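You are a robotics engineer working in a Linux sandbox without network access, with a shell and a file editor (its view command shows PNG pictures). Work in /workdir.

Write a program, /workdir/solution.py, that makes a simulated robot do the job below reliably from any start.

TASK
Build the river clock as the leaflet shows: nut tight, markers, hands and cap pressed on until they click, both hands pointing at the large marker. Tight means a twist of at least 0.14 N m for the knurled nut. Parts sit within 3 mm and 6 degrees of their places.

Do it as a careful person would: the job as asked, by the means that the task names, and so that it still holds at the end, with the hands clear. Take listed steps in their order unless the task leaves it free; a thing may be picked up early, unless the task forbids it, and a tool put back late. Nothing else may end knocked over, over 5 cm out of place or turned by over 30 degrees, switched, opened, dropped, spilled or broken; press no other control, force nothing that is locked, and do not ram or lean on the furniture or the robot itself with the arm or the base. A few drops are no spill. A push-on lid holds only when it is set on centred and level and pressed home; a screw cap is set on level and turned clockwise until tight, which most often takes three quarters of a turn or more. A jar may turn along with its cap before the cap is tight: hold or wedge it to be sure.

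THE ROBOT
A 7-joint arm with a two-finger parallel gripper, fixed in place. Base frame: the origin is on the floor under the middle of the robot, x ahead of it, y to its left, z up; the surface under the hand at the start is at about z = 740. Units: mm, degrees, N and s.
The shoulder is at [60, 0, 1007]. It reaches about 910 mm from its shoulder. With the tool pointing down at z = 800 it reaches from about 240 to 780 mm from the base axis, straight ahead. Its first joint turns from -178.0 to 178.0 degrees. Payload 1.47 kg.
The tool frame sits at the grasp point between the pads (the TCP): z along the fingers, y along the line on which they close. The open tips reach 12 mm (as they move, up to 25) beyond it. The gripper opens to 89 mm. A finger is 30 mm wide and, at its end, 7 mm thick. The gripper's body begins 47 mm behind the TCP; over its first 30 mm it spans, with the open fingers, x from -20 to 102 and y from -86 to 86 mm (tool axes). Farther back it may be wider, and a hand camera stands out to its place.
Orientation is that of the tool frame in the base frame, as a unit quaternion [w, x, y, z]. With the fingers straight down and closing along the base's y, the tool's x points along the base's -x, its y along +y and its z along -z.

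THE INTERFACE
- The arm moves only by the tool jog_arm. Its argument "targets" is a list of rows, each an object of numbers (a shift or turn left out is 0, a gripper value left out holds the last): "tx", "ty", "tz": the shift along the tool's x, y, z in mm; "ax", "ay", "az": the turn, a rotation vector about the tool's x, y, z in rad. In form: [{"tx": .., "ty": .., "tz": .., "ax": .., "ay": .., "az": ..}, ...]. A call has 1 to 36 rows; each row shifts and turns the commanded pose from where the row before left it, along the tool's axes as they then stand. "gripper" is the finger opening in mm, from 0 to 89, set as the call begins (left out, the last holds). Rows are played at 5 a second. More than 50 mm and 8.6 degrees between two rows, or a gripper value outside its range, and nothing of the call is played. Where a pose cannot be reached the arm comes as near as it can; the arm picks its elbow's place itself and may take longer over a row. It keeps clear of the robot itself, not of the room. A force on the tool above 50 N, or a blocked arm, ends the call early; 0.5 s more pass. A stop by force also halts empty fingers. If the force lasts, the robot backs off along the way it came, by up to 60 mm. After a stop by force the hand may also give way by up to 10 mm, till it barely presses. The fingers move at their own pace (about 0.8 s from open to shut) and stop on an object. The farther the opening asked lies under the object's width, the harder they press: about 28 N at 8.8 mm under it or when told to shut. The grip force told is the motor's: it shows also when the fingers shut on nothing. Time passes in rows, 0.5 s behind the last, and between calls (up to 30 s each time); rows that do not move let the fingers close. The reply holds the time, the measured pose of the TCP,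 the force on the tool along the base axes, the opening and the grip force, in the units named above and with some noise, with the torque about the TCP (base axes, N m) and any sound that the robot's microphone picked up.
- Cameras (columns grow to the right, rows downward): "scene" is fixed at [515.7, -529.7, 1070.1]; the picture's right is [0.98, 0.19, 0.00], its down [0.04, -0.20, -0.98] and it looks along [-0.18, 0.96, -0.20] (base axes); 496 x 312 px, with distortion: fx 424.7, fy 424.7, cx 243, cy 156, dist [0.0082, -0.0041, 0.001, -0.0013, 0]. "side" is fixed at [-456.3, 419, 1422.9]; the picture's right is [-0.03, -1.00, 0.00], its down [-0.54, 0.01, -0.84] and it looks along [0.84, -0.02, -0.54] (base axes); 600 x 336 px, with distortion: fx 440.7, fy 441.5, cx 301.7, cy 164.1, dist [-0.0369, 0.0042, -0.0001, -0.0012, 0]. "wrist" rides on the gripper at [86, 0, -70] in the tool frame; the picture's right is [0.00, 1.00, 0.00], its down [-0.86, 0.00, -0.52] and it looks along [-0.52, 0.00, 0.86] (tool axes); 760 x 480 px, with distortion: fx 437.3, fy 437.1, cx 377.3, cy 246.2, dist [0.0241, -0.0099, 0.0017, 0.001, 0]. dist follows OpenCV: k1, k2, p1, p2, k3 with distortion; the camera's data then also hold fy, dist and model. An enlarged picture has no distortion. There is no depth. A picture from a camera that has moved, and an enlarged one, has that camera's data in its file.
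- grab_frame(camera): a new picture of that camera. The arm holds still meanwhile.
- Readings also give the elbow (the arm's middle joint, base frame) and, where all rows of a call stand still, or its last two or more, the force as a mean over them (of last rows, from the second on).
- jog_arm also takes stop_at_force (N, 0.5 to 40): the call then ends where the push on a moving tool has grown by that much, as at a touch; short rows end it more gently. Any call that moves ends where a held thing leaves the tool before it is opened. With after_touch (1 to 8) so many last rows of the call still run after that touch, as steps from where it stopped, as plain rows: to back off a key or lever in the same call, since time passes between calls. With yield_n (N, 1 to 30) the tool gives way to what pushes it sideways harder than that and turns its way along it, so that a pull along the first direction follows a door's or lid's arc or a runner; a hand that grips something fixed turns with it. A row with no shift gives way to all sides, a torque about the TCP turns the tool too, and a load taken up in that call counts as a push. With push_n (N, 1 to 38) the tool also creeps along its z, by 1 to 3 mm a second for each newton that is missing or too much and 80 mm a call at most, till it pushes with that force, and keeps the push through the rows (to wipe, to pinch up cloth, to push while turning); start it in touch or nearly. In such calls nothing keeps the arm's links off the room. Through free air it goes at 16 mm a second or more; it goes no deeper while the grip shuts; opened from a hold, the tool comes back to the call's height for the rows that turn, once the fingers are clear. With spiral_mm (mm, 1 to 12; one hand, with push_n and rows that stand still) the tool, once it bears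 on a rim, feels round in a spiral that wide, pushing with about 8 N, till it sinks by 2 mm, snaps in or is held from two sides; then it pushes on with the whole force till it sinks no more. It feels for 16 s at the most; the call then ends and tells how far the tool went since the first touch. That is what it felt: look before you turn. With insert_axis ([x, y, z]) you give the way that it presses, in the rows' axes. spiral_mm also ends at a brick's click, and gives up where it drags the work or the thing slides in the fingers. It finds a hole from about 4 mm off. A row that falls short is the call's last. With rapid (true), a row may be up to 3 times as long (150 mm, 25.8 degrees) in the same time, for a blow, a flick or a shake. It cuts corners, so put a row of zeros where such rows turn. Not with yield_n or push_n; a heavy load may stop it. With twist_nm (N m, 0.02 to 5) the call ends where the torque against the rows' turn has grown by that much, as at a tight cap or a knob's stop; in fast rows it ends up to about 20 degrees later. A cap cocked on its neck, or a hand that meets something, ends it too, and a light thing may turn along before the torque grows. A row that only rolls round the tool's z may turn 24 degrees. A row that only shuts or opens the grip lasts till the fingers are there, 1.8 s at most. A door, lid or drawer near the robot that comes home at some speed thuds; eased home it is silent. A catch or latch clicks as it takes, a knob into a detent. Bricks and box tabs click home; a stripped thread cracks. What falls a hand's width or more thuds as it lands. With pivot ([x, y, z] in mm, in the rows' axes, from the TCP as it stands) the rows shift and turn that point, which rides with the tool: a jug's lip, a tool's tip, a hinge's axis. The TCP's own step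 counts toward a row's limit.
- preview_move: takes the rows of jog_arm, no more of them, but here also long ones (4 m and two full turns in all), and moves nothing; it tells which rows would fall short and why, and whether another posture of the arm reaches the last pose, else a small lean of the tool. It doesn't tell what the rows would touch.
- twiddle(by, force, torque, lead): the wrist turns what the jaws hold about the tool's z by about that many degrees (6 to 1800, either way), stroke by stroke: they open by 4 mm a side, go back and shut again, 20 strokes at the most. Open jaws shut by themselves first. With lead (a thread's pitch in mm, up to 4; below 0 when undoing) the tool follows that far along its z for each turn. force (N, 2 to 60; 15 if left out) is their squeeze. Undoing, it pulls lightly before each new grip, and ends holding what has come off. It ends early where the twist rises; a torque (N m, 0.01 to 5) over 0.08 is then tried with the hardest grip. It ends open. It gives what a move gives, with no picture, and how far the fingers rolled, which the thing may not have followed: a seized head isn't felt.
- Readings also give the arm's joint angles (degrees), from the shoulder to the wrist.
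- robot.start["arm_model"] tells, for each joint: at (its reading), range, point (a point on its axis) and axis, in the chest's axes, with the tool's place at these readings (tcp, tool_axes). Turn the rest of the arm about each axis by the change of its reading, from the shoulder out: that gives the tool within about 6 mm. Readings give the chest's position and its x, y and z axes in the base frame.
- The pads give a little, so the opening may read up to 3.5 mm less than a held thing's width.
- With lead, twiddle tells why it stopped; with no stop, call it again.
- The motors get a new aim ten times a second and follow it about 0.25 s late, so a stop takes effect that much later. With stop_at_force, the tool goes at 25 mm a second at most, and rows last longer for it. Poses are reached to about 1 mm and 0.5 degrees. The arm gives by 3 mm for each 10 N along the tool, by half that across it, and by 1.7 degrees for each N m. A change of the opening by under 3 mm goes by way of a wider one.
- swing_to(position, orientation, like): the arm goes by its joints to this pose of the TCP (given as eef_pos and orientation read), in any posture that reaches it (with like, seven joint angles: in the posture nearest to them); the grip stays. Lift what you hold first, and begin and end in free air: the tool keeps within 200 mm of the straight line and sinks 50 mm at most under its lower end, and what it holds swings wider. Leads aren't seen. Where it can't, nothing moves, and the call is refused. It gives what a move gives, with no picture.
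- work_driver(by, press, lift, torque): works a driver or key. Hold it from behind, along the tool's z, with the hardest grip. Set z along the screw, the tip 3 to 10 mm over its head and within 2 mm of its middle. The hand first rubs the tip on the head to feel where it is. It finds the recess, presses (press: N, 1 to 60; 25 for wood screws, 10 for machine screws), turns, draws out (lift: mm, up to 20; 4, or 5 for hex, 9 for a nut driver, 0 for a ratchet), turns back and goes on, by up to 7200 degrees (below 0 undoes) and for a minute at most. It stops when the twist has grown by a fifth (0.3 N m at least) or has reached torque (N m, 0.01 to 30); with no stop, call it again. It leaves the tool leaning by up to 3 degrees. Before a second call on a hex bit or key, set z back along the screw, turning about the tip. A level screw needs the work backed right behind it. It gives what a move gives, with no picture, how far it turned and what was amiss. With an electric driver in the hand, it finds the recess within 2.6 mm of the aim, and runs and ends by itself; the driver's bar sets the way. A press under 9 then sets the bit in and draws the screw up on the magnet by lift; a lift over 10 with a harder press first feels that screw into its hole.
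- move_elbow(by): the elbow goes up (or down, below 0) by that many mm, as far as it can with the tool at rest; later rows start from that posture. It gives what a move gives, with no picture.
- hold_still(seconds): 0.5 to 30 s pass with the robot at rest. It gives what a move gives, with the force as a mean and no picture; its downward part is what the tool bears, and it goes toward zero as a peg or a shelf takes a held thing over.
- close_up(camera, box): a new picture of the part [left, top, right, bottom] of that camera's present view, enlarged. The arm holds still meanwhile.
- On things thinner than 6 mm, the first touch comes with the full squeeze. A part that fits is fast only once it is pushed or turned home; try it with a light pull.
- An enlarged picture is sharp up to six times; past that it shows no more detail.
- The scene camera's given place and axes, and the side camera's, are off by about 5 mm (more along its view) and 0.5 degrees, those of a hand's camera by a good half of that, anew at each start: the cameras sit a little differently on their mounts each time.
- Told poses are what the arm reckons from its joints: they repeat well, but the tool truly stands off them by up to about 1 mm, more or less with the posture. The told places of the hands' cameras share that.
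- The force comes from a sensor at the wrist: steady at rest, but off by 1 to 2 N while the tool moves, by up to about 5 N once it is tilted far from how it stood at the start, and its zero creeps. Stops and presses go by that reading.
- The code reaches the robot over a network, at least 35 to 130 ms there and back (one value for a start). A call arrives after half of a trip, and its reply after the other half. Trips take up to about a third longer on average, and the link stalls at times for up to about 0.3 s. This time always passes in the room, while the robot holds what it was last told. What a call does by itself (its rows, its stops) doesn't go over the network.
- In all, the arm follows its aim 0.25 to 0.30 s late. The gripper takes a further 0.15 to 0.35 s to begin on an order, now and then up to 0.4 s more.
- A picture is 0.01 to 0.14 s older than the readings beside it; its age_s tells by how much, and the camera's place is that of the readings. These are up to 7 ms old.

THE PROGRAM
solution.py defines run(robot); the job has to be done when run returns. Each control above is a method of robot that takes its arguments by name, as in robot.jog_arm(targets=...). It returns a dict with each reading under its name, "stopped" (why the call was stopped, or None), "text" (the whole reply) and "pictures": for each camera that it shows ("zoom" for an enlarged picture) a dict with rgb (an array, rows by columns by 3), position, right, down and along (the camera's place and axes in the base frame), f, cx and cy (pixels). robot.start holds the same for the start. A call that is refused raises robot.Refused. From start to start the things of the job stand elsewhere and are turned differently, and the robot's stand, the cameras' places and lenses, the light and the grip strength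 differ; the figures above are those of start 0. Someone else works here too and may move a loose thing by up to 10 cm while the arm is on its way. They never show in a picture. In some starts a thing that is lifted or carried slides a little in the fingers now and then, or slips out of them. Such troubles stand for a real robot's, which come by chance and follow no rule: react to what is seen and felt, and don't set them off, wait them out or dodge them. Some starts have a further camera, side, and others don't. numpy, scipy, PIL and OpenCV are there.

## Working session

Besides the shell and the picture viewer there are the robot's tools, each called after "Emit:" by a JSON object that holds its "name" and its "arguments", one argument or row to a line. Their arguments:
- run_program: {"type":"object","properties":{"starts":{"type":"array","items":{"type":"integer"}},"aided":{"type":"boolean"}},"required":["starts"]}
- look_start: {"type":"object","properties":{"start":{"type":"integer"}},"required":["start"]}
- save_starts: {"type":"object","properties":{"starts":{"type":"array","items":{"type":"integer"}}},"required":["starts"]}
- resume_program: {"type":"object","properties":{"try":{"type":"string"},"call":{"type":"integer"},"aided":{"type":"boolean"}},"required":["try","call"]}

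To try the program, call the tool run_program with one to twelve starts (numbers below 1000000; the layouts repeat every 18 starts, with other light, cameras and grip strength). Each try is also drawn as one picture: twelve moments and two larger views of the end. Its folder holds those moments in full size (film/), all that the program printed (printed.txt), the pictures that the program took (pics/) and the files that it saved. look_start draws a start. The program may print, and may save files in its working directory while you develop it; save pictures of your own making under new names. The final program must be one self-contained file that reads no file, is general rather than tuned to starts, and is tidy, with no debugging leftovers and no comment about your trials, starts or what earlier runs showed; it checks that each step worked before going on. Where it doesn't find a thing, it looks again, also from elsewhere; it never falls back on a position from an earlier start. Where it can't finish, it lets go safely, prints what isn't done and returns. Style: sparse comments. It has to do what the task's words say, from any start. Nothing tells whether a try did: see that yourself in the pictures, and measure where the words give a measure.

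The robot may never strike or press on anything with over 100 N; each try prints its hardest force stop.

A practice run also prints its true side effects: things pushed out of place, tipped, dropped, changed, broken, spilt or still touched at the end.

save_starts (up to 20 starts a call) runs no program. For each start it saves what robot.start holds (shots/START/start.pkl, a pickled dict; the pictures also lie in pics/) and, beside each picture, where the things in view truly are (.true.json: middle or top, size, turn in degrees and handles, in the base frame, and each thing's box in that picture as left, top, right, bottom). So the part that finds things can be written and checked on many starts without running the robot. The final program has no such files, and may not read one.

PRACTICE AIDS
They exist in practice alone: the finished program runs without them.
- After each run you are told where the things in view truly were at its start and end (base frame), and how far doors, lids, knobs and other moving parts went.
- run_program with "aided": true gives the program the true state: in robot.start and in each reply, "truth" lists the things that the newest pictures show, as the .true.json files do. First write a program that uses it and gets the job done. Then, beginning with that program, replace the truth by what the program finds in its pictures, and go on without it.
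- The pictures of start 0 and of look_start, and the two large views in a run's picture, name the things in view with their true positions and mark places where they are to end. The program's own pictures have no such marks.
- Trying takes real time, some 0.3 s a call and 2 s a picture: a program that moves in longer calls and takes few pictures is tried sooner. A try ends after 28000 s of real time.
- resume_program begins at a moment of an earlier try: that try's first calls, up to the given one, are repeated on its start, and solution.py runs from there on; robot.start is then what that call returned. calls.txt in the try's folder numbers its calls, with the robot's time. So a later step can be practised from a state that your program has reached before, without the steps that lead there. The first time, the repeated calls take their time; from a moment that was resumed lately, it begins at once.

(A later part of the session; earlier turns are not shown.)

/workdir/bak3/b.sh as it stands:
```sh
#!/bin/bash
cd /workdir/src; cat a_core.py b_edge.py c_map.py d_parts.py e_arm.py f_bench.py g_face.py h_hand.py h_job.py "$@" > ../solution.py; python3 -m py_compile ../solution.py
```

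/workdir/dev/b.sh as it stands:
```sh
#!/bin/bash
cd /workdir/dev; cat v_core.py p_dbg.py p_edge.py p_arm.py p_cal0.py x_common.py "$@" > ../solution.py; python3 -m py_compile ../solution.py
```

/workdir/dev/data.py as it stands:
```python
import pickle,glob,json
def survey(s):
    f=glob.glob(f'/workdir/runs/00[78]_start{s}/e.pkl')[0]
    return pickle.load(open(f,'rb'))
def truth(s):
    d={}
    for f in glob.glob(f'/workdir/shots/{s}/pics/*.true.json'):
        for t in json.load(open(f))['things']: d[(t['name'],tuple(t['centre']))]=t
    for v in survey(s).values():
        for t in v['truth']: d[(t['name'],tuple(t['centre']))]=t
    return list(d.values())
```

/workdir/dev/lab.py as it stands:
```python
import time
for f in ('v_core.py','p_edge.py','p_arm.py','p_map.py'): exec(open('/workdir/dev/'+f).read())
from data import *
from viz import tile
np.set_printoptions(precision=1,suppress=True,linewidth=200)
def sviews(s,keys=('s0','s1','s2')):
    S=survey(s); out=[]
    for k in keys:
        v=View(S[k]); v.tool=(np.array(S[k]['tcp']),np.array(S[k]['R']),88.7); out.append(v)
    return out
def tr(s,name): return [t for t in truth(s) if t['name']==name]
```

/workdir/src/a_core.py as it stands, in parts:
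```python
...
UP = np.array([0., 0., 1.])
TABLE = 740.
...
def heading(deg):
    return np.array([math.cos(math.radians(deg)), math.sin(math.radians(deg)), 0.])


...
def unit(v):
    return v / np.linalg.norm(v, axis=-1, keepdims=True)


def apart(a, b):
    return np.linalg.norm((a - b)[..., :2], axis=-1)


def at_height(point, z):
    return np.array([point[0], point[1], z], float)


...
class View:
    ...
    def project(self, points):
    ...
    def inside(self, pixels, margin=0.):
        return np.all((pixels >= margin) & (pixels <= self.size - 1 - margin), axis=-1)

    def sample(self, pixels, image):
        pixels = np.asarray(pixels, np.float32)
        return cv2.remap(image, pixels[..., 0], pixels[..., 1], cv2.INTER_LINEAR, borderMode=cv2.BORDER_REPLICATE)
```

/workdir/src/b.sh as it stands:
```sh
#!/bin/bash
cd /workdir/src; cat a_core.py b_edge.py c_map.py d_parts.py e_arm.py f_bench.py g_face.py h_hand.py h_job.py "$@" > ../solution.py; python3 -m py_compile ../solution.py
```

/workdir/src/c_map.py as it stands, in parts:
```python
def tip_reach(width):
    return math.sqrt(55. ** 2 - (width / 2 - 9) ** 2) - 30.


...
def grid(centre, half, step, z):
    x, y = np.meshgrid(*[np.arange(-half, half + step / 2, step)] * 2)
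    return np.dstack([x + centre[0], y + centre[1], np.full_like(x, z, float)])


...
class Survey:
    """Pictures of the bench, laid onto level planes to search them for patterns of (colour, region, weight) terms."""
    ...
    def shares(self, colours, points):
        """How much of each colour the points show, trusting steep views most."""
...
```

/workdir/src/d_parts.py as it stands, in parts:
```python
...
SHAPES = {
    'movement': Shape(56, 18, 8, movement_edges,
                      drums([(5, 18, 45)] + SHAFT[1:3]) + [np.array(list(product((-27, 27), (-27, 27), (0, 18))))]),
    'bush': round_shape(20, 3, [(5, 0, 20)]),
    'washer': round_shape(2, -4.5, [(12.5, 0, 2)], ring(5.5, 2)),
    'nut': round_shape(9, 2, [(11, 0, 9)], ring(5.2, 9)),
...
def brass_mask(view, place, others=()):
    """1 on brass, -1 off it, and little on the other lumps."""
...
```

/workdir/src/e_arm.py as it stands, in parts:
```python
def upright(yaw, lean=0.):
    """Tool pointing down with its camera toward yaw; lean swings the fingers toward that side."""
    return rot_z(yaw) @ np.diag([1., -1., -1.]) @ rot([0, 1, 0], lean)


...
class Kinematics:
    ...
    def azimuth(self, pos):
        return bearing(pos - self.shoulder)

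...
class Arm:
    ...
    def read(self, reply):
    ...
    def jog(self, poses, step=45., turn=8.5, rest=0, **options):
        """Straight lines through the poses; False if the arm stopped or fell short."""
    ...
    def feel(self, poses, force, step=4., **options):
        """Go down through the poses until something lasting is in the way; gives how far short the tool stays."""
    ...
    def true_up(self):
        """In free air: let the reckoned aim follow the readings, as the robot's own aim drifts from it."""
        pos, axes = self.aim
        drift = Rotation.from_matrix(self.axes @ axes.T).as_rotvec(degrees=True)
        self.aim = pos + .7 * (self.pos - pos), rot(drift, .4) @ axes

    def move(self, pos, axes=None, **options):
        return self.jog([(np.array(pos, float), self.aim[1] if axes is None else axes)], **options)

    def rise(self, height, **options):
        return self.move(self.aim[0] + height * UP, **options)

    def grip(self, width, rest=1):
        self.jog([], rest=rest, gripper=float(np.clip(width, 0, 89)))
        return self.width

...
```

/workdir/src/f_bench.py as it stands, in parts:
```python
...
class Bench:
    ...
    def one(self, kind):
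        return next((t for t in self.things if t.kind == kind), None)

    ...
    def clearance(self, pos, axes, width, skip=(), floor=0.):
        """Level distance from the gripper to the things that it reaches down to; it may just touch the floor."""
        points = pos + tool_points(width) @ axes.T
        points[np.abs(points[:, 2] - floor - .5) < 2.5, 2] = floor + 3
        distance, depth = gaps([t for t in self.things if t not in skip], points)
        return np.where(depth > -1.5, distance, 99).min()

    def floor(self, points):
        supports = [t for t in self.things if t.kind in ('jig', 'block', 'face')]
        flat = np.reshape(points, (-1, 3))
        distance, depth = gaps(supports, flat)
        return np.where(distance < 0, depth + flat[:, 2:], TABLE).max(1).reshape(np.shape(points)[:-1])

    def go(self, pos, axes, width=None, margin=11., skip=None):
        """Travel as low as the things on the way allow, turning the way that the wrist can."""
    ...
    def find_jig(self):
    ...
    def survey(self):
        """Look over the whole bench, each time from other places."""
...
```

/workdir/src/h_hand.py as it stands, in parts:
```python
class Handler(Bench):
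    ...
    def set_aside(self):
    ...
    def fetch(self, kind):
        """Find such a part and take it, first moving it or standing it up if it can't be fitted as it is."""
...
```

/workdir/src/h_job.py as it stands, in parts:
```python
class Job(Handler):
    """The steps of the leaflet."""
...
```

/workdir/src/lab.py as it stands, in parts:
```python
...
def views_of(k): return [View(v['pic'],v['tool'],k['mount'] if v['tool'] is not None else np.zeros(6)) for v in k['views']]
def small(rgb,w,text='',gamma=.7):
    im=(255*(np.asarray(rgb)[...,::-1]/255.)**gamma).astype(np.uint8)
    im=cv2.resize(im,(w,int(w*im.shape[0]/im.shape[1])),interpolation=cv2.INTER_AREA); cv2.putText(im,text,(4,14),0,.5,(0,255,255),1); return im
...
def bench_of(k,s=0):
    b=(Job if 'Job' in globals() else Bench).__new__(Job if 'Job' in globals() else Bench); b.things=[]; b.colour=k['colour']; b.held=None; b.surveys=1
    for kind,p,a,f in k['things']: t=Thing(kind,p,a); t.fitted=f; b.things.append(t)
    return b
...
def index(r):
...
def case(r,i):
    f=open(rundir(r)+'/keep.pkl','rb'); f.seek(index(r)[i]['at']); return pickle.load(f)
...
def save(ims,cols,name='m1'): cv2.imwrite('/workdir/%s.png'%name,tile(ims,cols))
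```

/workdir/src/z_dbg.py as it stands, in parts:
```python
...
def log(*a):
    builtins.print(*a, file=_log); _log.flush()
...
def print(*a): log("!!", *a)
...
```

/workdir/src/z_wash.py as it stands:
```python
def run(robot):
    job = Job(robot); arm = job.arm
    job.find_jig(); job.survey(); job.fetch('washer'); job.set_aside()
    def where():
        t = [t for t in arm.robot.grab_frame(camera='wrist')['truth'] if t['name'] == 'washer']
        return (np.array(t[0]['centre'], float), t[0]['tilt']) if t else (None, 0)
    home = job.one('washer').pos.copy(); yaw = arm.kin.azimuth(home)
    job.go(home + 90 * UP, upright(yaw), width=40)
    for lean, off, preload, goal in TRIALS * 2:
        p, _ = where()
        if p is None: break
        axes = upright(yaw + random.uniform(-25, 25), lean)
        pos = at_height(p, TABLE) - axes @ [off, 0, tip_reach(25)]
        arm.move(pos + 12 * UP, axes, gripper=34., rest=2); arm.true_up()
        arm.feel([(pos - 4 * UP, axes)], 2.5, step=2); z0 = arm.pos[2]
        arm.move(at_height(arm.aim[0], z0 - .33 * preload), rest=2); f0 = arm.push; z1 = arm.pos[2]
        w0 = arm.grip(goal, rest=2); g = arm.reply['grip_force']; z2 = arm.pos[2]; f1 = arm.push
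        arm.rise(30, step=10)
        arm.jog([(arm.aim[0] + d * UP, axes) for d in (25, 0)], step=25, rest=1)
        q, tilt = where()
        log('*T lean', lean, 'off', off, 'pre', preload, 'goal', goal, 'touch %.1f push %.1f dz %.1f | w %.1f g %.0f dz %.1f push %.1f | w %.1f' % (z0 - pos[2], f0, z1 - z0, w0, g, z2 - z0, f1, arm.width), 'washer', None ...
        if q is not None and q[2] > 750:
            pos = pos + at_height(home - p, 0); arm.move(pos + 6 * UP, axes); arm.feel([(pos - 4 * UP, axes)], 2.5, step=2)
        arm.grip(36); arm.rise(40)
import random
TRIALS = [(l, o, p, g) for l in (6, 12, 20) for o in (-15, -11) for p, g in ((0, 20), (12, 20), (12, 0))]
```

Emit:
{"name": "run_program", "arguments": {
  "starts": [5,11],
  "aided": true
}}

```text
start 5: the program ran to its end; ended at 558 s after 453 calls; force stops 0; side effects: none; picture: runs/056_start5/film.png
truly, at the start (base frame, mm): clock movement middle [533.0, 342.0, 774.0], turned -87.0 degrees; clock face middle [169.0, 555.0, 771.0], turned -71.0 degrees; washer middle [545.0, 105.0, 767.0], turned -135.0 degrees; large hour marker middle [412.0, 265.0, 748.0], turned -46.0 degrees; small hour marker middle [339.0, 160.0, 748.0], turned -45.0 degrees; small hour marker middle [491.0, 39.0, 748.0], turned -63.0 degrees; small hour marker middle [379.0, 143.0, 748.0], turned -68.0 degrees; knurled nut middle [359.0, 221.0, 744.0], turned 28.0 degrees; hour hand middle [575.0, 287.0, 744.0], turned -53.0 degrees; minute hand middle [684.0, 237.0, 744.0], turned -14.0 degrees; center cap middle [491.0, 272.0, 745.0], turned -123.0 degrees; drying rest middle [164.0, 553.0, 752.0], turned -83.0 degrees
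truly, at the end (base frame, mm): clock movement middle [533.0, 342.0, 774.0], turned -87.0 degrees; clock face middle [169.0, 555.0, 771.0], turned -71.0 degrees; washer middle [531.0, 226.0, 741.0], turned -161.0 degrees; large hour marker middle [412.0, 265.0, 748.0], turned -46.0 degrees; small hour marker middle [339.0, 160.0, 748.0], turned -45.0 degrees; small hour marker middle [491.0, 39.0, 748.0], turned -63.0 degrees; small hour marker middle [379.0, 143.0, 748.0], turned -68.0 degrees; knurled nut middle [359.0, 221.0, 744.0], turned 28.0 degrees; hour hand middle [575.0, 287.0, 744.0], turned -53.0 degrees; minute hand middle [684.0, 237.0, 744.0], turned -14.0 degrees; center cap middle [491.0, 272.0, 745.0], turned -123.0 degrees; drilled block middle [488.0, 163.0, 753.0], turned -45.0 degrees; leaflet middle [562.0, 540.0, 873.0], turned -45.0 degrees

start 11: the program ran to its end; ended at 580 s after 450 calls; force stops 0; side effects: none; picture: runs/056_start11/film.png
truly, at the start (base frame, mm): clock movement middle [643.0, 101.0, 774.0], turned 128.0 degrees; clock face middle [278.0, 497.0, 771.0], turned -27.0 degrees; washer middle [600.0, 44.0, 767.0], turned -136.0 degrees; large hour marker middle [447.0, 82.0, 748.0], turned -163.0 degrees; small hour marker middle [455.0, 198.0, 748.0], turned 98.0 degrees; small hour marker middle [585.0, -10.0, 748.0], turned -163.0 degrees; small hour marker middle [517.0, 41.0, 748.0], turned 18.0 degrees; knurled nut middle [555.0, 241.0, 744.0], turned -118.0 degrees; hour hand middle [628.0, 253.0, 744.0], turned 24.0 degrees; minute hand middle [759.0, 242.0, 744.0], turned -52.0 degrees; center cap middle [542.0, 302.0, 745.0], turned 145.0 degrees; drilled block middle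 [543.0, 102.0, 753.0], turned -46.0 degrees
truly, at the end (base frame, mm): clock movement middle [643.0, 101.0, 774.0], turned 128.0 degrees; clock face middle [278.0, 497.0, 771.0], turned -27.0 degrees; washer middle [578.0, 173.0, 741.0], turned -160.0 degrees; large hour marker middle [447.0, 82.0, 748.0], turned -163.0 degrees; small hour marker middle [455.0, 198.0, 748.0], turned 98.0 degrees; small hour marker middle [585.0, -10.0, 748.0], turned -163.0 degrees; small hour marker middle [517.0, 41.0, 748.0], turned 18.0 degrees; knurled nut middle [555.0, 241.0, 744.0], turned -118.0 degrees; hour hand middle [628.0, 253.0, 744.0], turned 24.0 degrees; minute hand middle [759.0, 242.0, 744.0], turned -52.0 degrees; center cap middle [542.0, 302.0, 745.0], turned 145.0 degrees; drilled block middle [543.0, 102.0, 753.0], turned -46.0 degrees; leaflet middle [547.0, 563.0, 873.0], turned -40.0 degrees; drying rest middle [276.0, 492.0, 752.0], turned -39.0 degrees
```

```bash
cd /workdir/runs; cat 056*/log.txt | grep "^\*T" | awk '{k=$3" "$5" "$7" "$9; ok=($(NF-1)>750); r[k]=r[k] (ok?" OK":" --") "(" $11 "," $18 ")"} END{for(k in r) print k, r[k]}' | sort -k1,1n -k2,2n -k3,3n -k4,4n
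```

```text
6 -15 0 20  --(0.5,20.8) OK(0.6,22.9) --(-0.0,20.0) OK(-0.0,22.4)
6 -15 12 0  --(0.6,0.0) --(0.6,0.0) --(-0.0,0.0) --(-0.1,0.0)
6 -15 12 20  --(0.4,22.3) --(0.5,23.2) --(-0.0,22.0) --(-0.0,20.0)
6 -11 0 20  --(1.0,20.1) --(0.8,20.5) OK(0.3,22.9) --(0.2,20.0)
6 -11 12 0  --(0.6,22.3) --(0.7,0.0) --(0.4,0.0) --(0.3,0.0)
6 -11 12 20  --(0.9,22.3) --(0.9,22.3) --(0.3,21.1) OK(0.4,22.9)
12 -15 0 20  OK(0.3,22.3) --(0.5,20.5) --(-0.1,20.5) --(-0.1,18.7)
12 -15 12 0  OK(0.4,22.3) --(0.6,0.0) --(-0.1,0.0) --(-0.1,0.0)
12 -15 12 20  OK(0.4,22.9) --(0.4,23.2) --(-0.1,19.1) --(-0.2,20.9)
12 -11 0 20  --(1.6,18.9) --(1.4,19.5) --(0.9,20.0) --(0.8,20.5)
12 -11 12 0  --(1.4,0.0) --(1.3,0.0) --(0.8,0.0) --(0.8,0.0)
12 -11 12 20  --(1.3,23.2) --(1.1,22.9) --(0.8,22.4) --(0.8,19.1)
20 -15 0 20  --(0.5,19.5) --(0.5,18.3) OK(-0.1,22.9) OK(-0.1,22.9)
20 -15 12 0  OK(0.4,22.3) OK(0.3,22.3) --(-0.2,22.4) --(-0.1,0.0)
20 -15 12 20  --(0.4,22.0) --(0.6,22.9) --(-0.0,16.5) --(-0.0,21.6)
20 -11 0 20  --(1.9,18.3) --(2.0,20.5) --(1.3,20.5) OK(1.6,22.9)
20 -11 12 0  --(2.1,0.0) --(1.9,0.0) --(1.3,0.0) --(1.2,0.0)
20 -11 12 20  OK(2.1,22.9) --(2.0,22.0) OK(1.3,22.9) --(1.3,22.0)
```

```bash
cd /workdir/runs; for f in 049*/log.txt 048*/log.txt; do grep -B3 "took washer" $f | head -1 | sed 's/ j [-0-9,]*//' | awk '{printf "%s %s | ", $(NF-1), $NF}'; done; echo; grep -h "^\*T" 056*/log.txt | awk '{print $3,$5,$7,$9,"w",$18,"g",$20,"dz",$22,"end",$27, ($(NF-1)>750?"OK":"--")}' | sort -k1,1n -k2,2n | awk '$6>21.5' | column -c 200
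```

```text
24.8 28 | 24.9 28 | 24.7 28 | 24.9 28 | 24.9 27 | 24.7 23 | 24.8 28 | 24.9 28 | 24.8 28 | 24.8 28 | 24.8 28 | 24.8 28 | 24.8 27 | 24.8 28 | 24.8 28 | 24.8 28 | bash: column: command not found
```

```bash
cd /workdir/src; python3 - <<'E'
s=open('z_wash.py').read()
s=s.replace("axes = upright(yaw + random.uniform(-25, 25), lean)","axes = upright(yaw + random.uniform(-12, 12), lean)")
s=s.replace("yaw = arm.kin.azimuth(home)\n","yaw = arm.kin.azimuth(home)\n    yaw = max((yaw + t for t in (60, -60, 75, -75, 45, -45, 90, -90)), key=lambda y: min(job.clearance(at_height(home, TABLE) - upright(y + e, 66) @ [-15, 0, 25], upright(y + e, 66), 40, [job.one('washer')]) for e in (-12, 12)))\n")
s=s.replace("job.go(home + 90 * UP, upright(yaw), width=40)","job.go(home + 90 * UP, upright(yaw), width=40); arm.move(home + 60 * UP, upright(yaw, 50), turn=6)")
s=s.replace("""        p, _ = where()
""","""        p, _ = where()
        if p is not None and apart(p, home) > 14: break
""")
s=s[:s.index('TRIALS = ')]+"TRIALS = [(l, o, p, g) for l in (55, 66) for o in (-15, -13.5) for p, g in ((0, 21), (9, 21), (9, 0))]\n"
open('z_wash.py','w').write(s)
E
./b.sh z_dbg.py z_wash.py
```

```text
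(no output)
```

Emit:
{"name": "run_program", "arguments": {
  "starts": [5,11],
  "aided": true
}}

```text
start 5: the program ran to its end; ended at 152 s after 107 calls; force stops 0; side effects: none; picture: runs/057_start5/film.png
truly, at the start (base frame, mm): clock movement middle [533.0, 342.0, 774.0], turned -87.0 degrees; clock face middle [169.0, 555.0, 771.0], turned -71.0 degrees; washer middle [545.0, 105.0, 767.0], turned -135.0 degrees; large hour marker middle [412.0, 265.0, 748.0], turned -46.0 degrees; small hour marker middle [339.0, 160.0, 748.0], turned -45.0 degrees; small hour marker middle [491.0, 39.0, 748.0], turned -63.0 degrees; small hour marker middle [379.0, 143.0, 748.0], turned -68.0 degrees; knurled nut middle [359.0, 221.0, 744.0], turned 28.0 degrees; hour hand middle [575.0, 287.0, 744.0], turned -53.0 degrees; minute hand middle [684.0, 237.0, 744.0], turned -14.0 degrees; center cap middle [491.0, 272.0, 745.0], turned -123.0 degrees; drying rest middle [164.0, 553.0, 752.0], turned -83.0 degrees
truly, at the end (base frame, mm): clock movement middle [533.0, 342.0, 774.0], turned -87.0 degrees; clock face middle [169.0, 555.0, 771.0], turned -71.0 degrees; washer middle [554.0, 212.0, 741.0], turned -157.0 degrees; large hour marker middle [412.0, 265.0, 748.0], turned -46.0 degrees; small hour marker middle [339.0, 160.0, 748.0], turned -45.0 degrees; small hour marker middle [491.0, 39.0, 748.0], turned -63.0 degrees; small hour marker middle [379.0, 143.0, 748.0], turned -68.0 degrees; knurled nut middle [359.0, 221.0, 744.0], turned 28.0 degrees; hour hand middle [575.0, 287.0, 744.0], turned -53.0 degrees; minute hand middle [684.0, 237.0, 744.0], turned -14.0 degrees; center cap middle [491.0, 272.0, 745.0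], turned -123.0 degrees; drilled block middle [488.0, 163.0, 753.0], turned -45.0 degrees; leaflet middle [562.0, 540.0, 873.0], turned -45.0 degrees

start 11: the program ran to its end; ended at 156 s after 107 calls; force stops 0; side effects: none; picture: runs/057_start11/film.png
truly, at the start (base frame, mm): clock movement middle [643.0, 101.0, 774.0], turned 128.0 degrees; clock face middle [278.0, 497.0, 771.0], turned -27.0 degrees; washer middle [600.0, 44.0, 767.0], turned -136.0 degrees; large hour marker middle [447.0, 82.0, 748.0], turned -163.0 degrees; small hour marker middle [455.0, 198.0, 748.0], turned 98.0 degrees; small hour marker middle [585.0, -10.0, 748.0], turned -163.0 degrees; small hour marker middle [517.0, 41.0, 748.0], turned 18.0 degrees; knurled nut middle [555.0, 241.0, 744.0], turned -118.0 degrees; hour hand middle [628.0, 253.0, 744.0], turned 24.0 degrees; minute hand middle [759.0, 242.0, 744.0], turned -52.0 degrees; center cap middle [542.0, 302.0, 745.0], turned 145.0 degrees; drilled block middle [543.0, 102.0, 753.0], turned -46.0 degrees
truly, at the end (base frame, mm): clock movement middle [643.0, 101.0, 774.0], turned 128.0 degrees; clock face middle [278.0, 497.0, 771.0], turned -27.0 degrees; washer middle [577.0, 158.0, 741.0], turned -144.0 degrees; large hour marker middle [447.0, 82.0, 748.0], turned -163.0 degrees; small hour marker middle [455.0, 198.0, 748.0], turned 98.0 degrees; small hour marker middle [585.0, -10.0, 748.0], turned -163.0 degrees; small hour marker middle [517.0, 41.0, 748.0], turned 18.0 degrees; knurled nut middle [555.0, 241.0, 744.0], turned -118.0 degrees; hour hand middle [628.0, 253.0, 744.0], turned 24.0 degrees; minute hand middle [759.0, 242.0, 744.0], turned -52.0 degrees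; center cap middle [542.0, 302.0, 745.0], turned 145.0 degrees; drilled block middle [543.0, 102.0, 753.0], turned -46.0 degrees; leaflet middle [547.0, 563.0, 873.0], turned -40.0 degrees; drying rest middle [276.0, 492.0, 752.0], turned -39.0 degrees
```

```bash
cd /workdir/runs; cat 057*/log.txt | grep "^\*T" | awk '{k=$3" "$5" "$7" "$9; ok=($(NF-2)>750 || $(NF-1)>750); r[k]=r[k] (ok?" OK":" --") "(" $11 "," $18 "," $22 "," $27 "," $NF ")"} END{for(k in r) print k, r[k]}' | sort -k1,1n -k2,2n -k3,3n -k4,4n
```

```text
55 -15 0 21  OK(0.1,23.2,0.2,23.2,0) OK(-0.2,23.1,0.5,20.9,0)
55 -15 9 0  OK(0.2,0.0,0.8,0.0,0) OK(-0.1,23.1,0.4,0.0,0)
55 -15 9 21  OK(0.2,23.2,0.2,23.2,0) OK(-0.1,23.1,0.3,23.1,0)
55 -13.5 0 21  OK(1.4,19.5,0.6,21.1,0) OK(1.2,21.1,0.3,20.9,0)
55 -13.5 9 0  OK(1.3,0.0,0.0,0.0,0) OK(1.1,0.0,-0.2,0.0,0)
55 -13.5 9 21  OK(1.6,20.8,0.2,20.8,0) OK(1.3,19.1,0.1,20.9,0)
```

```bash
cd /workdir/src; cat > z_wash.py <<'E'
import random
def run(robot):
    job = Job(robot); arm = job.arm
    job.find_jig(); job.survey(); job.fetch('washer'); job.set_aside()
    def where():
        t = [t for t in arm.robot.grab_frame(camera='wrist')['truth'] if t['name'] == 'washer']
        return (np.array(t[0]['centre'], float), t[0]['tilt']) if t else (None, 0)
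    washer = job.one('washer'); home = washer.pos.copy(); yaw = arm.kin.azimuth(home)
    room = lambda p, y: job.clearance(at_height(p, TABLE) - upright(y, 64) @ [-15, 0, 25], upright(y, 64), 40, [washer])
    yaw = max((yaw + t for t in (60, -60, 75, -75, 45, -45)), key=lambda y: min(room(home, y + e) for e in (-12, 12)))
    job.go(home + 90 * UP, upright(yaw), width=40); arm.move(home + 60 * UP, upright(yaw, 50), turn=6)
    trials = TRIALS * 2; random.shuffle(trials)
    for lean, shift, preload, goal in trials:
        p, _ = where(); y = yaw + random.uniform(-12, 12)
        if p is None or room(p, y) < 1: log('no room', p); break
        axes = upright(y, lean)
        pos = at_height(p, TABLE) - axes @ [-15, 0, tip_reach(25)] + shift * heading(y)
        arm.move(pos + 10 * UP, axes, gripper=34., rest=2); arm.true_up()
        arm.feel([(pos - 4 * UP, axes)], 2.5, step=2); z0 = arm.pos[2]
        if preload: arm.move(at_height(arm.aim[0], z0 - .33 * preload), rest=2)
        at = (arm.pos - pos) @ heading(y) + shift
        w0 = arm.grip(goal, rest=2); g = arm.reply['grip_force']; z2 = arm.pos[2]
        arm.jog([(arm.aim[0] + d * UP, axes) for d in (10, 20, 45, 25)], step=25, rest=1)
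        q, tilt = where(); ok = q is not None and q[2] > 750
        log('*T', lean, shift, preload, goal, 'OK' if ok else '--', '(%.1f,%.1f,%.1f,%.1f,%d)' % (at, w0, z2 - z0, arm.width, tilt))
        if ok:
            pos = pos + at_height(home - p, 0); arm.move(pos + 6 * UP, axes); arm.feel([(pos - 4 * UP, axes)], 2.5, step=2)
        arm.grip(36); arm.rise(40)
TRIALS = [(l, s, p, g) for l in (45, 63) for s in (1, 2.5, 4) for p, g in ((0, 20), (9, 20), (9, 0))]
E
./b.sh z_dbg.py z_wash.py
```

```text
(no output)
```

Emit:
{"name": "run_program", "arguments": {
  "starts": [5,11],
  "aided": true
}}

```text
start 5: the program ran to its end; ended at 107 s after 72 calls; force stops 0; side effects: none; picture: runs/058_start5/film.png
truly, at the start (base frame, mm): clock movement middle [533.0, 342.0, 774.0], turned -87.0 degrees; clock face middle [169.0, 555.0, 771.0], turned -71.0 degrees; washer middle [545.0, 105.0, 767.0], turned -135.0 degrees; large hour marker middle [412.0, 265.0, 748.0], turned -46.0 degrees; small hour marker middle [339.0, 160.0, 748.0], turned -45.0 degrees; small hour marker middle [491.0, 39.0, 748.0], turned -63.0 degrees; small hour marker middle [379.0, 143.0, 748.0], turned -68.0 degrees; knurled nut middle [359.0, 221.0, 744.0], turned 28.0 degrees; hour hand middle [575.0, 287.0, 744.0], turned -53.0 degrees; minute hand middle [684.0, 237.0, 744.0], turned -14.0 degrees; center cap middle [491.0, 272.0, 745.0], turned -123.0 degrees; drying rest middle [164.0, 553.0, 752.0], turned -83.0 degrees
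truly, at the end (base frame, mm): clock movement middle [533.0, 342.0, 774.0], turned -87.0 degrees; clock face middle [169.0, 555.0, 771.0], turned -71.0 degrees; washer middle [534.0, 231.0, 741.0], turned -144.0 degrees; large hour marker middle [411.0, 265.0, 748.0], turned -45.0 degrees; small hour marker middle [339.0, 160.0, 748.0], turned -45.0 degrees; small hour marker middle [491.0, 39.0, 748.0], turned -63.0 degrees; small hour marker middle [379.0, 143.0, 748.0], turned -68.0 degrees; knurled nut middle [359.0, 221.0, 744.0], turned 28.0 degrees; hour hand middle [575.0, 287.0, 744.0], turned -53.0 degrees; minute hand middle [684.0, 237.0, 744.0], turned -14.0 degrees; center cap middle [491.0, 272.0, 745.0], turned -123.0 degrees; drilled block middle [488.0, 163.0, 753.0], turned -45.0 degrees; leaflet middle [562.0, 540.0, 873.0], turned -45.0 degrees

start 11: the program ran to its end; ended at 602 s after 466 calls; force stops 0; side effects: none; picture: runs/058_start11/film.png
truly, at the start (base frame, mm): clock movement middle [643.0, 101.0, 774.0], turned 128.0 degrees; clock face middle [278.0, 497.0, 771.0], turned -27.0 degrees; washer middle [600.0, 44.0, 767.0], turned -136.0 degrees; large hour marker middle [447.0, 82.0, 748.0], turned -163.0 degrees; small hour marker middle [455.0, 198.0, 748.0], turned 98.0 degrees; small hour marker middle [585.0, -10.0, 748.0], turned -163.0 degrees; small hour marker middle [517.0, 41.0, 748.0], turned 18.0 degrees; knurled nut middle [555.0, 241.0, 744.0], turned -118.0 degrees; hour hand middle [628.0, 253.0, 744.0], turned 24.0 degrees; minute hand middle [759.0, 242.0, 744.0], turned -52.0 degrees; center cap middle [542.0, 302.0, 745.0], turned 145.0 degrees; drilled block middle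 [543.0, 102.0, 753.0], turned -46.0 degrees
truly, at the end (base frame, mm): clock movement middle [643.0, 101.0, 774.0], turned 128.0 degrees; clock face middle [278.0, 497.0, 771.0], turned -27.0 degrees; washer middle [575.0, 174.0, 741.0], turned -166.0 degrees; large hour marker middle [447.0, 82.0, 748.0], turned -163.0 degrees; small hour marker middle [455.0, 198.0, 748.0], turned 98.0 degrees; small hour marker middle [585.0, -10.0, 748.0], turned -163.0 degrees; small hour marker middle [517.0, 41.0, 748.0], turned 18.0 degrees; knurled nut middle [555.0, 241.0, 744.0], turned -118.0 degrees; hour hand middle [628.0, 253.0, 744.0], turned 24.0 degrees; minute hand middle [759.0, 242.0, 744.0], turned -52.0 degrees; center cap middle [542.0, 302.0, 745.0], turned 145.0 degrees; drilled block middle [543.0, 102.0, 753.0], turned -46.0 degrees; leaflet middle [547.0, 563.0, 873.0], turned -40.0 degrees; drying rest middle [276.0, 492.0, 752.0], turned -39.0 degrees
```

```bash
cd /workdir/runs; grep -h "no room" 058*/log.txt; cat 058*/log.txt | grep "^\*T" | awk '{k=$2" "$3" "$4" "$5; r[k]=r[k] " " $6 $7} END{for(k in r) print k, r[k]}' | sort -k1,1n -k2,2n -k3,3n -k4,4n
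```

```text
no room [534. 231. 741.]
45 1 0 20  OK(1.2,23.2,0.4,23.2,0) OK(0.2,22.9,0.2,22.9,0)
45 1 9 0  OK(0.7,22.9,0.3,22.9,1) OK(0.7,22.9,0.3,22.9,0)
45 1 9 20  OK(0.6,23.2,0.4,23.2,0) --(0.1,23.6,0.3,19.2,0)
45 2.5 0 20  --(2.9,20.5,1.5,20.1,0) OK(2.2,22.9,0.3,22.9,0) OK(2.0,23.1,0.3,23.1,0)
45 2.5 9 0  --(2.1,0.0,1.2,0.0,0) OK(2.4,23.2,0.3,22.9,0)
45 2.5 9 20  OK(2.7,23.2,0.5,23.2,1) OK(3.0,23.2,0.3,22.9,0)
45 4 0 20  OK(4.1,23.2,0.4,23.2,0) --(3.9,23.2,0.5,19.5,0)
45 4 9 0  --(4.8,0.0,1.5,0.0,0) --(4.4,0.0,1.1,0.0,0)
45 4 9 20  --(3.7,23.2,0.3,19.2,0) OK(3.9,23.2,0.3,23.2,0)
63 1 0 20  OK(1.8,23.2,0.3,23.2,0) OK(0.8,23.2,0.2,23.2,0)
63 1 9 0  OK(0.9,23.2,0.0,23.2,0) OK(0.4,23.2,0.2,23.2,0) --(1.7,0.0,0.0,0.0,0)
63 1 9 20  OK(0.9,23.2,0.3,23.2,0) OK(1.0,23.2,0.3,23.2,0)
63 2.5 0 20  OK(2.4,23.6,0.2,23.6,0) --(1.7,18.3,1.4,20.1,0) OK(2.2,23.1,0.2,23.1,0)
63 2.5 9 0  OK(2.2,23.2,0.2,23.2,0) OK(2.7,23.6,0.2,23.6,0)
63 2.5 9 20  OK(2.7,23.2,0.2,23.2,0) OK(2.8,23.2,0.0,23.2,1)
63 4 0 20  OK(4.1,23.2,0.3,23.2,1) OK(3.6,23.6,0.4,23.6,1)
63 4 9 0  OK(4.0,23.2,0.2,23.2,0) OK(3.4,23.2,0.2,23.2,0)
63 4 9 20  OK(4.6,23.2,0.1,23.2,0) OK(4.2,23.6,-0.1,23.6,1)
```

```bash
cd /workdir/src
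cat > t34.py <<'E'
from lab import *
CASES=[('052_start185',67,'small hour marker',(427,259,746)),('052_start185',71,'small hour marker',(427,259,746)),('052_start185',75,'small hour marker',(427,259,746)),
 ('052_start187',29,'knurled nut',None),('052_start187',31,'knurled nut',None),('052_start187',32,'knurled nut',None),
 ('052_start187',100,'large hour marker',None),('052_start187',102,'large hour marker',None),('052_start187',105,'large hour marker',None),
 ('052_start185',215,'center cap',(234,529,746)),('052_start185',218,'center cap',(234,529,746)),('052_start185',221,'center cap',(234,529,746))]
if __name__=='__main__':
  ims=[]
  for r,i,name,P in CASES:
    k=case(r,i); b=bench_of(k); V=views_of(k); S=Survey(V)
    P=np.array(P or [t for t in k['truth'] if t['name']==name][0]['centre'],float)
    points=grid(P,50,.5,TABLE); points[...,2]=b.floor(points)+8
    sh,br=S.shares([shiny,brass],points)
    rgb=np.zeros(points.shape)
    for c in range(3):
        tot=1e-9;s=0
        for v,cl in zip(V,S.clear):
            px=v.project(points); w=(v.sample(px,cl)>.99)*v.inside(px,1)*unit(v.pos-points)[...,2]**6; tot=tot+w; s=s+w*v.sample(px,v.rgb[...,c].copy())
        rgb[...,c]=s/tot
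    ims+= [small(rgb,200,r[-3:]+'/%d'%i), small(np.dstack([sh,br,br*0])*255,200,gamma=1)]
    print(r,i,P,[(t.kind,int(apart(t.middle,P))) for t in b.things if t.kind in SHAPES and apart(t.middle,P)<30])
  save(ims,6)
E
python3 t34.py
```

```text
052_start185 67 [427. 259. 746.] [('stud', 18), ('stud', 6)]
052_start185 71 [427. 259. 746.] [('stud', 18), ('stud', 4)]
052_start185 75 [427. 259. 746.] [('stud', 18), ('stud', 4)]
052_start187 29 [520. 298. 788.] [('nut', 2)]
052_start187 31 [520. 298. 788.] []
052_start187 32 [520. 298. 788.] [('nut', 1)]
052_start187 100 [568. 279. 760.] [('large marker', 0)]
052_start187 102 [568. 279. 760.] []
052_start187 105 [568. 279. 760.] []
052_start185 215 [234. 529. 746.] [('stud', 2)]
052_start185 218 [234. 529. 746.] [('stud', 2)]
052_start185 221 [234. 529. 746.] [('stud', 2)]
```

View /workdir/m1.png

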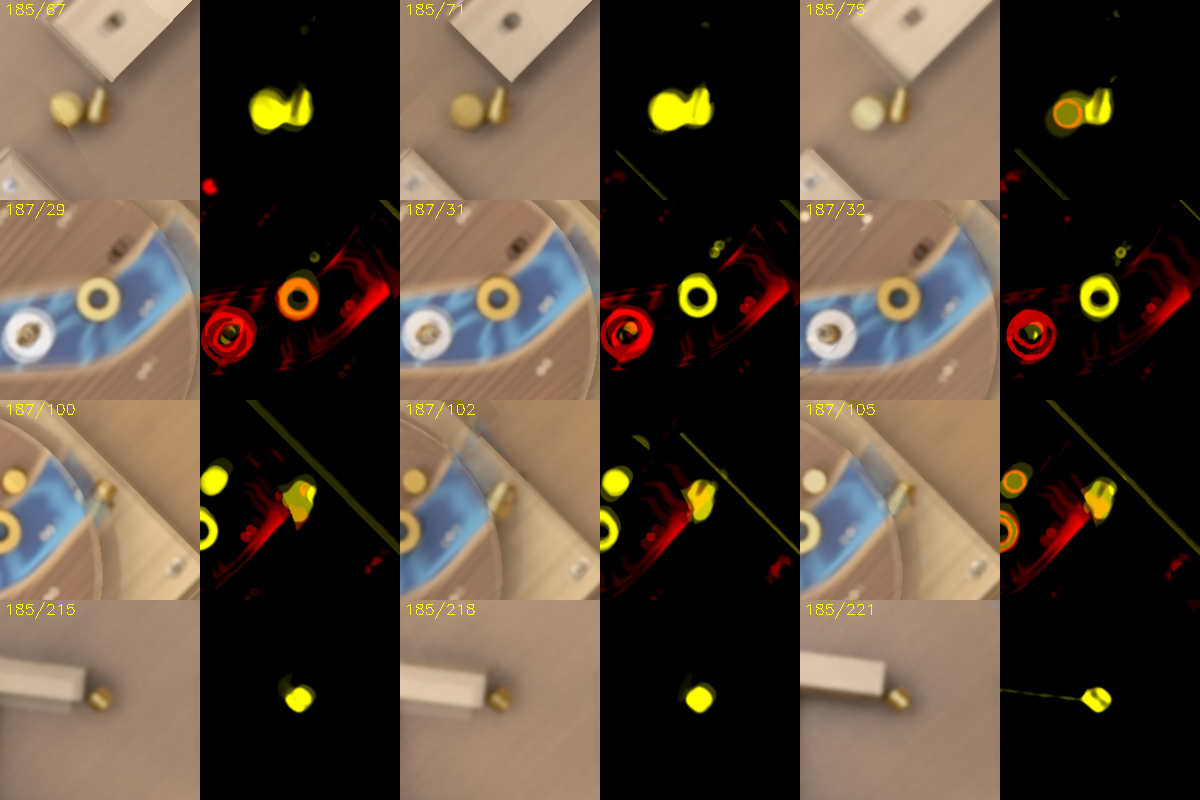

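```bash
cd /workdir/src; cat > t35.py <<'E'
from lab import *
ims=[]
for r,rng in (('052_start185',range(68,71)),('052_start185',range(216,218)),('052_start187',(28,30,98,99,101)),('052_start182',(35,))):
    I=index(r)
    for i in rng:
        if not I[i]['name'].startswith('locate'): continue
        k=case(r,i); V=views_of(k); print(r,i,k['name'],k['guess'][0],k['guess'][1][:,2])
        for v in V:
            m=brass_mask(v,k['guess'][0])
            ims+=[small(v.rgb,330,r[-3:]+'/%d '%i+k['name'][7:])]
        ims+=[small(np.dstack([m*127+127]*3),330,gamma=1)]
save(ims,6)
E
python3 t35.py;  awk '/DROPPED nut/,/STEP FAILED nut/' ../runs/052_start187/log.txt | grep "locate" | head -4 | cut -c1-150; awk '/DROPPED marker at 12/,/STEP FAILED marker at 12/' ../runs/052_start187/log.txt | grep "locate" | head -4 | cut -c1-150;  awk '/DROPPED cap/,/STEP FAILED cap/' ../runs/052_start185/log.txt | grep "locate" | head -5 | cut -c1-150; awk '/STEP OK marker at 6/,/STEP FAILED marker at 9/' ../runs/052_start185/log.txt | grep "locate" | head -8 | cut -c1-150
```

```text
052_start185 68 locate large marker [411.9 265.  740.3] [0. 0. 1.]
052_start185 69 locate large marker [411.8 265.2 740.5] [0. 0. 1.]
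052_start185 70 locate cap [490.9 271.5 741.3] [0. 0. 1.]
052_start185 216 locate small marker [221.2 529.  745.2] [ 1. -0.  0.]
052_start185 217 locate small marker [428.1 250.7 746.2] [-0.1  1.   0. ]
052_start187 28 locate nut [484.5 315.3 783.6] [0. 0. 1.]
052_start187 30 locate nut [518.2 296.9 783.8] [0. 0. 1.]
052_start187 98 locate large marker [571.6 271.  759.9] [-0.4  0.9  0. ]
052_start187 99 locate nut [516.2 294.9 783.9] [0. 0. 1.]
052_start187 101 locate large marker [571.6 271.  759.9] [-0.4  0.9  0. ]
052_start182 35 locate stud [530.9 265.3 784.1] [0. 0. 1.]
* locate False nut 518.2,296.9,783.8 0.0 axis 0.0,0.0,1.0 TRUE-est 1.8,1.1,0.2 yaw 141.0 tilt 0
* locate False nut 484.5,315.3,783.6 45.2 axis 0.0,0.0,1.0 TRUE-est 35.5,-17.3,0.4 yaw 141.0 tilt 0
* locate False nut 518.2,296.9,783.8 0.0 axis 0.0,0.0,1.0 TRUE-est 1.8,1.1,0.2 yaw 141.0 tilt 0
* locate False nut 520.2,296.9,783.8 0.0 axis 0.0,0.0,1.0 TRUE-est -0.2,1.1,0.2 yaw 141.0 tilt 0
* locate True large marker 571.6,271.0,759.9 115.0 axis -0.4,0.9,0.0 TRUE-est -3.6,8.0,-10.9 yaw 27.0 tilt 90
* locate False nut 516.2,294.9,783.9 0.0 axis 0.0,0.0,1.0 TRUE-est 0.8,0.1,0.1 yaw 136.0 tilt 0
* locate False large marker 571.6,271.0,759.9 115.0 axis -0.4,0.9,0.0 TRUE-est -3.6,8.0,-10.9 yaw 27.0 tilt 90
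* locate False large marker 484.1,315.3,783.6 45.2 axis 0.0,0.0,1.0 TRUE-est 83.9,-36.3,-34.6 yaw 27.0 tilt 90
* locate True small marker 221.0,528.1,746.1 2.3 axis 1.0,0.0,0.0 TRUE-est 112.0,-150.1,29.9 yaw -48.0 tilt 0
* locate False cap 378.6,420.4,783.7 45.0 axis 0.0,0.0,1.0 TRUE-est -144.6,108.6,-45.7 yaw -69.0 tilt 98
* locate True small marker 221.4,528.8,745.8 0.2 axis 1.0,0.0,0.0 TRUE-est 111.6,-150.8,30.2 yaw -48.0 tilt 0
* locate True small marker 427.9,250.9,745.8 64.6 axis -0.1,1.0,0.0 TRUE-est -0.9,8.1,-6.8 yaw -171.0 tilt 90
* locate True small marker 221.1,527.2,746.3 4.5 axis 1.0,0.1,0.0 TRUE-est 111.9,-149.2,29.7 yaw -48.0 tilt 0
* locate False small marker 378.5,420.6,783.7 45.0 axis 0.0,0.0,1.0 TRUE-est -45.5,-41.6,-7.7 yaw -48.0 tilt 0
* locate True large marker 411.9,265.0,740.3 0.0 axis 0.0,0.0,1.0 TRUE-est 0.1,-0.0,-0.3 yaw -46.0 tilt 0
* locate True large marker 411.8,265.2,740.5 0.0 axis 0.0,0.0,1.0 TRUE-est 0.2,-0.2,-0.5 yaw -46.0 tilt 0
* locate True cap 490.9,271.5,741.3 0.0 axis 0.0,0.0,1.0 TRUE-est 0.1,0.5,-1.3 yaw -123.0 tilt 0
* locate True large marker 412.0,265.0,740.5 0.0 axis 0.0,0.0,1.0 TRUE-est 0.0,-0.0,-0.5 yaw -46.0 tilt 0
* locate True large marker 411.1,265.0,740.4 -178.7 axis 0.0,0.0,1.0 TRUE-est 0.9,0.0,-0.4 yaw -46.0 tilt 0
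* locate True cap 491.2,271.4,741.5 0.0 axis 0.0,0.0,1.0 TRUE-est -0.2,0.6,-1.5 yaw -123.0 tilt 0
* locate True large marker 412.0,264.9,740.4 0.0 axis 0.0,0.0,1.0 TRUE-est -0.0,0.1,-0.4 yaw -46.0 tilt 0
```

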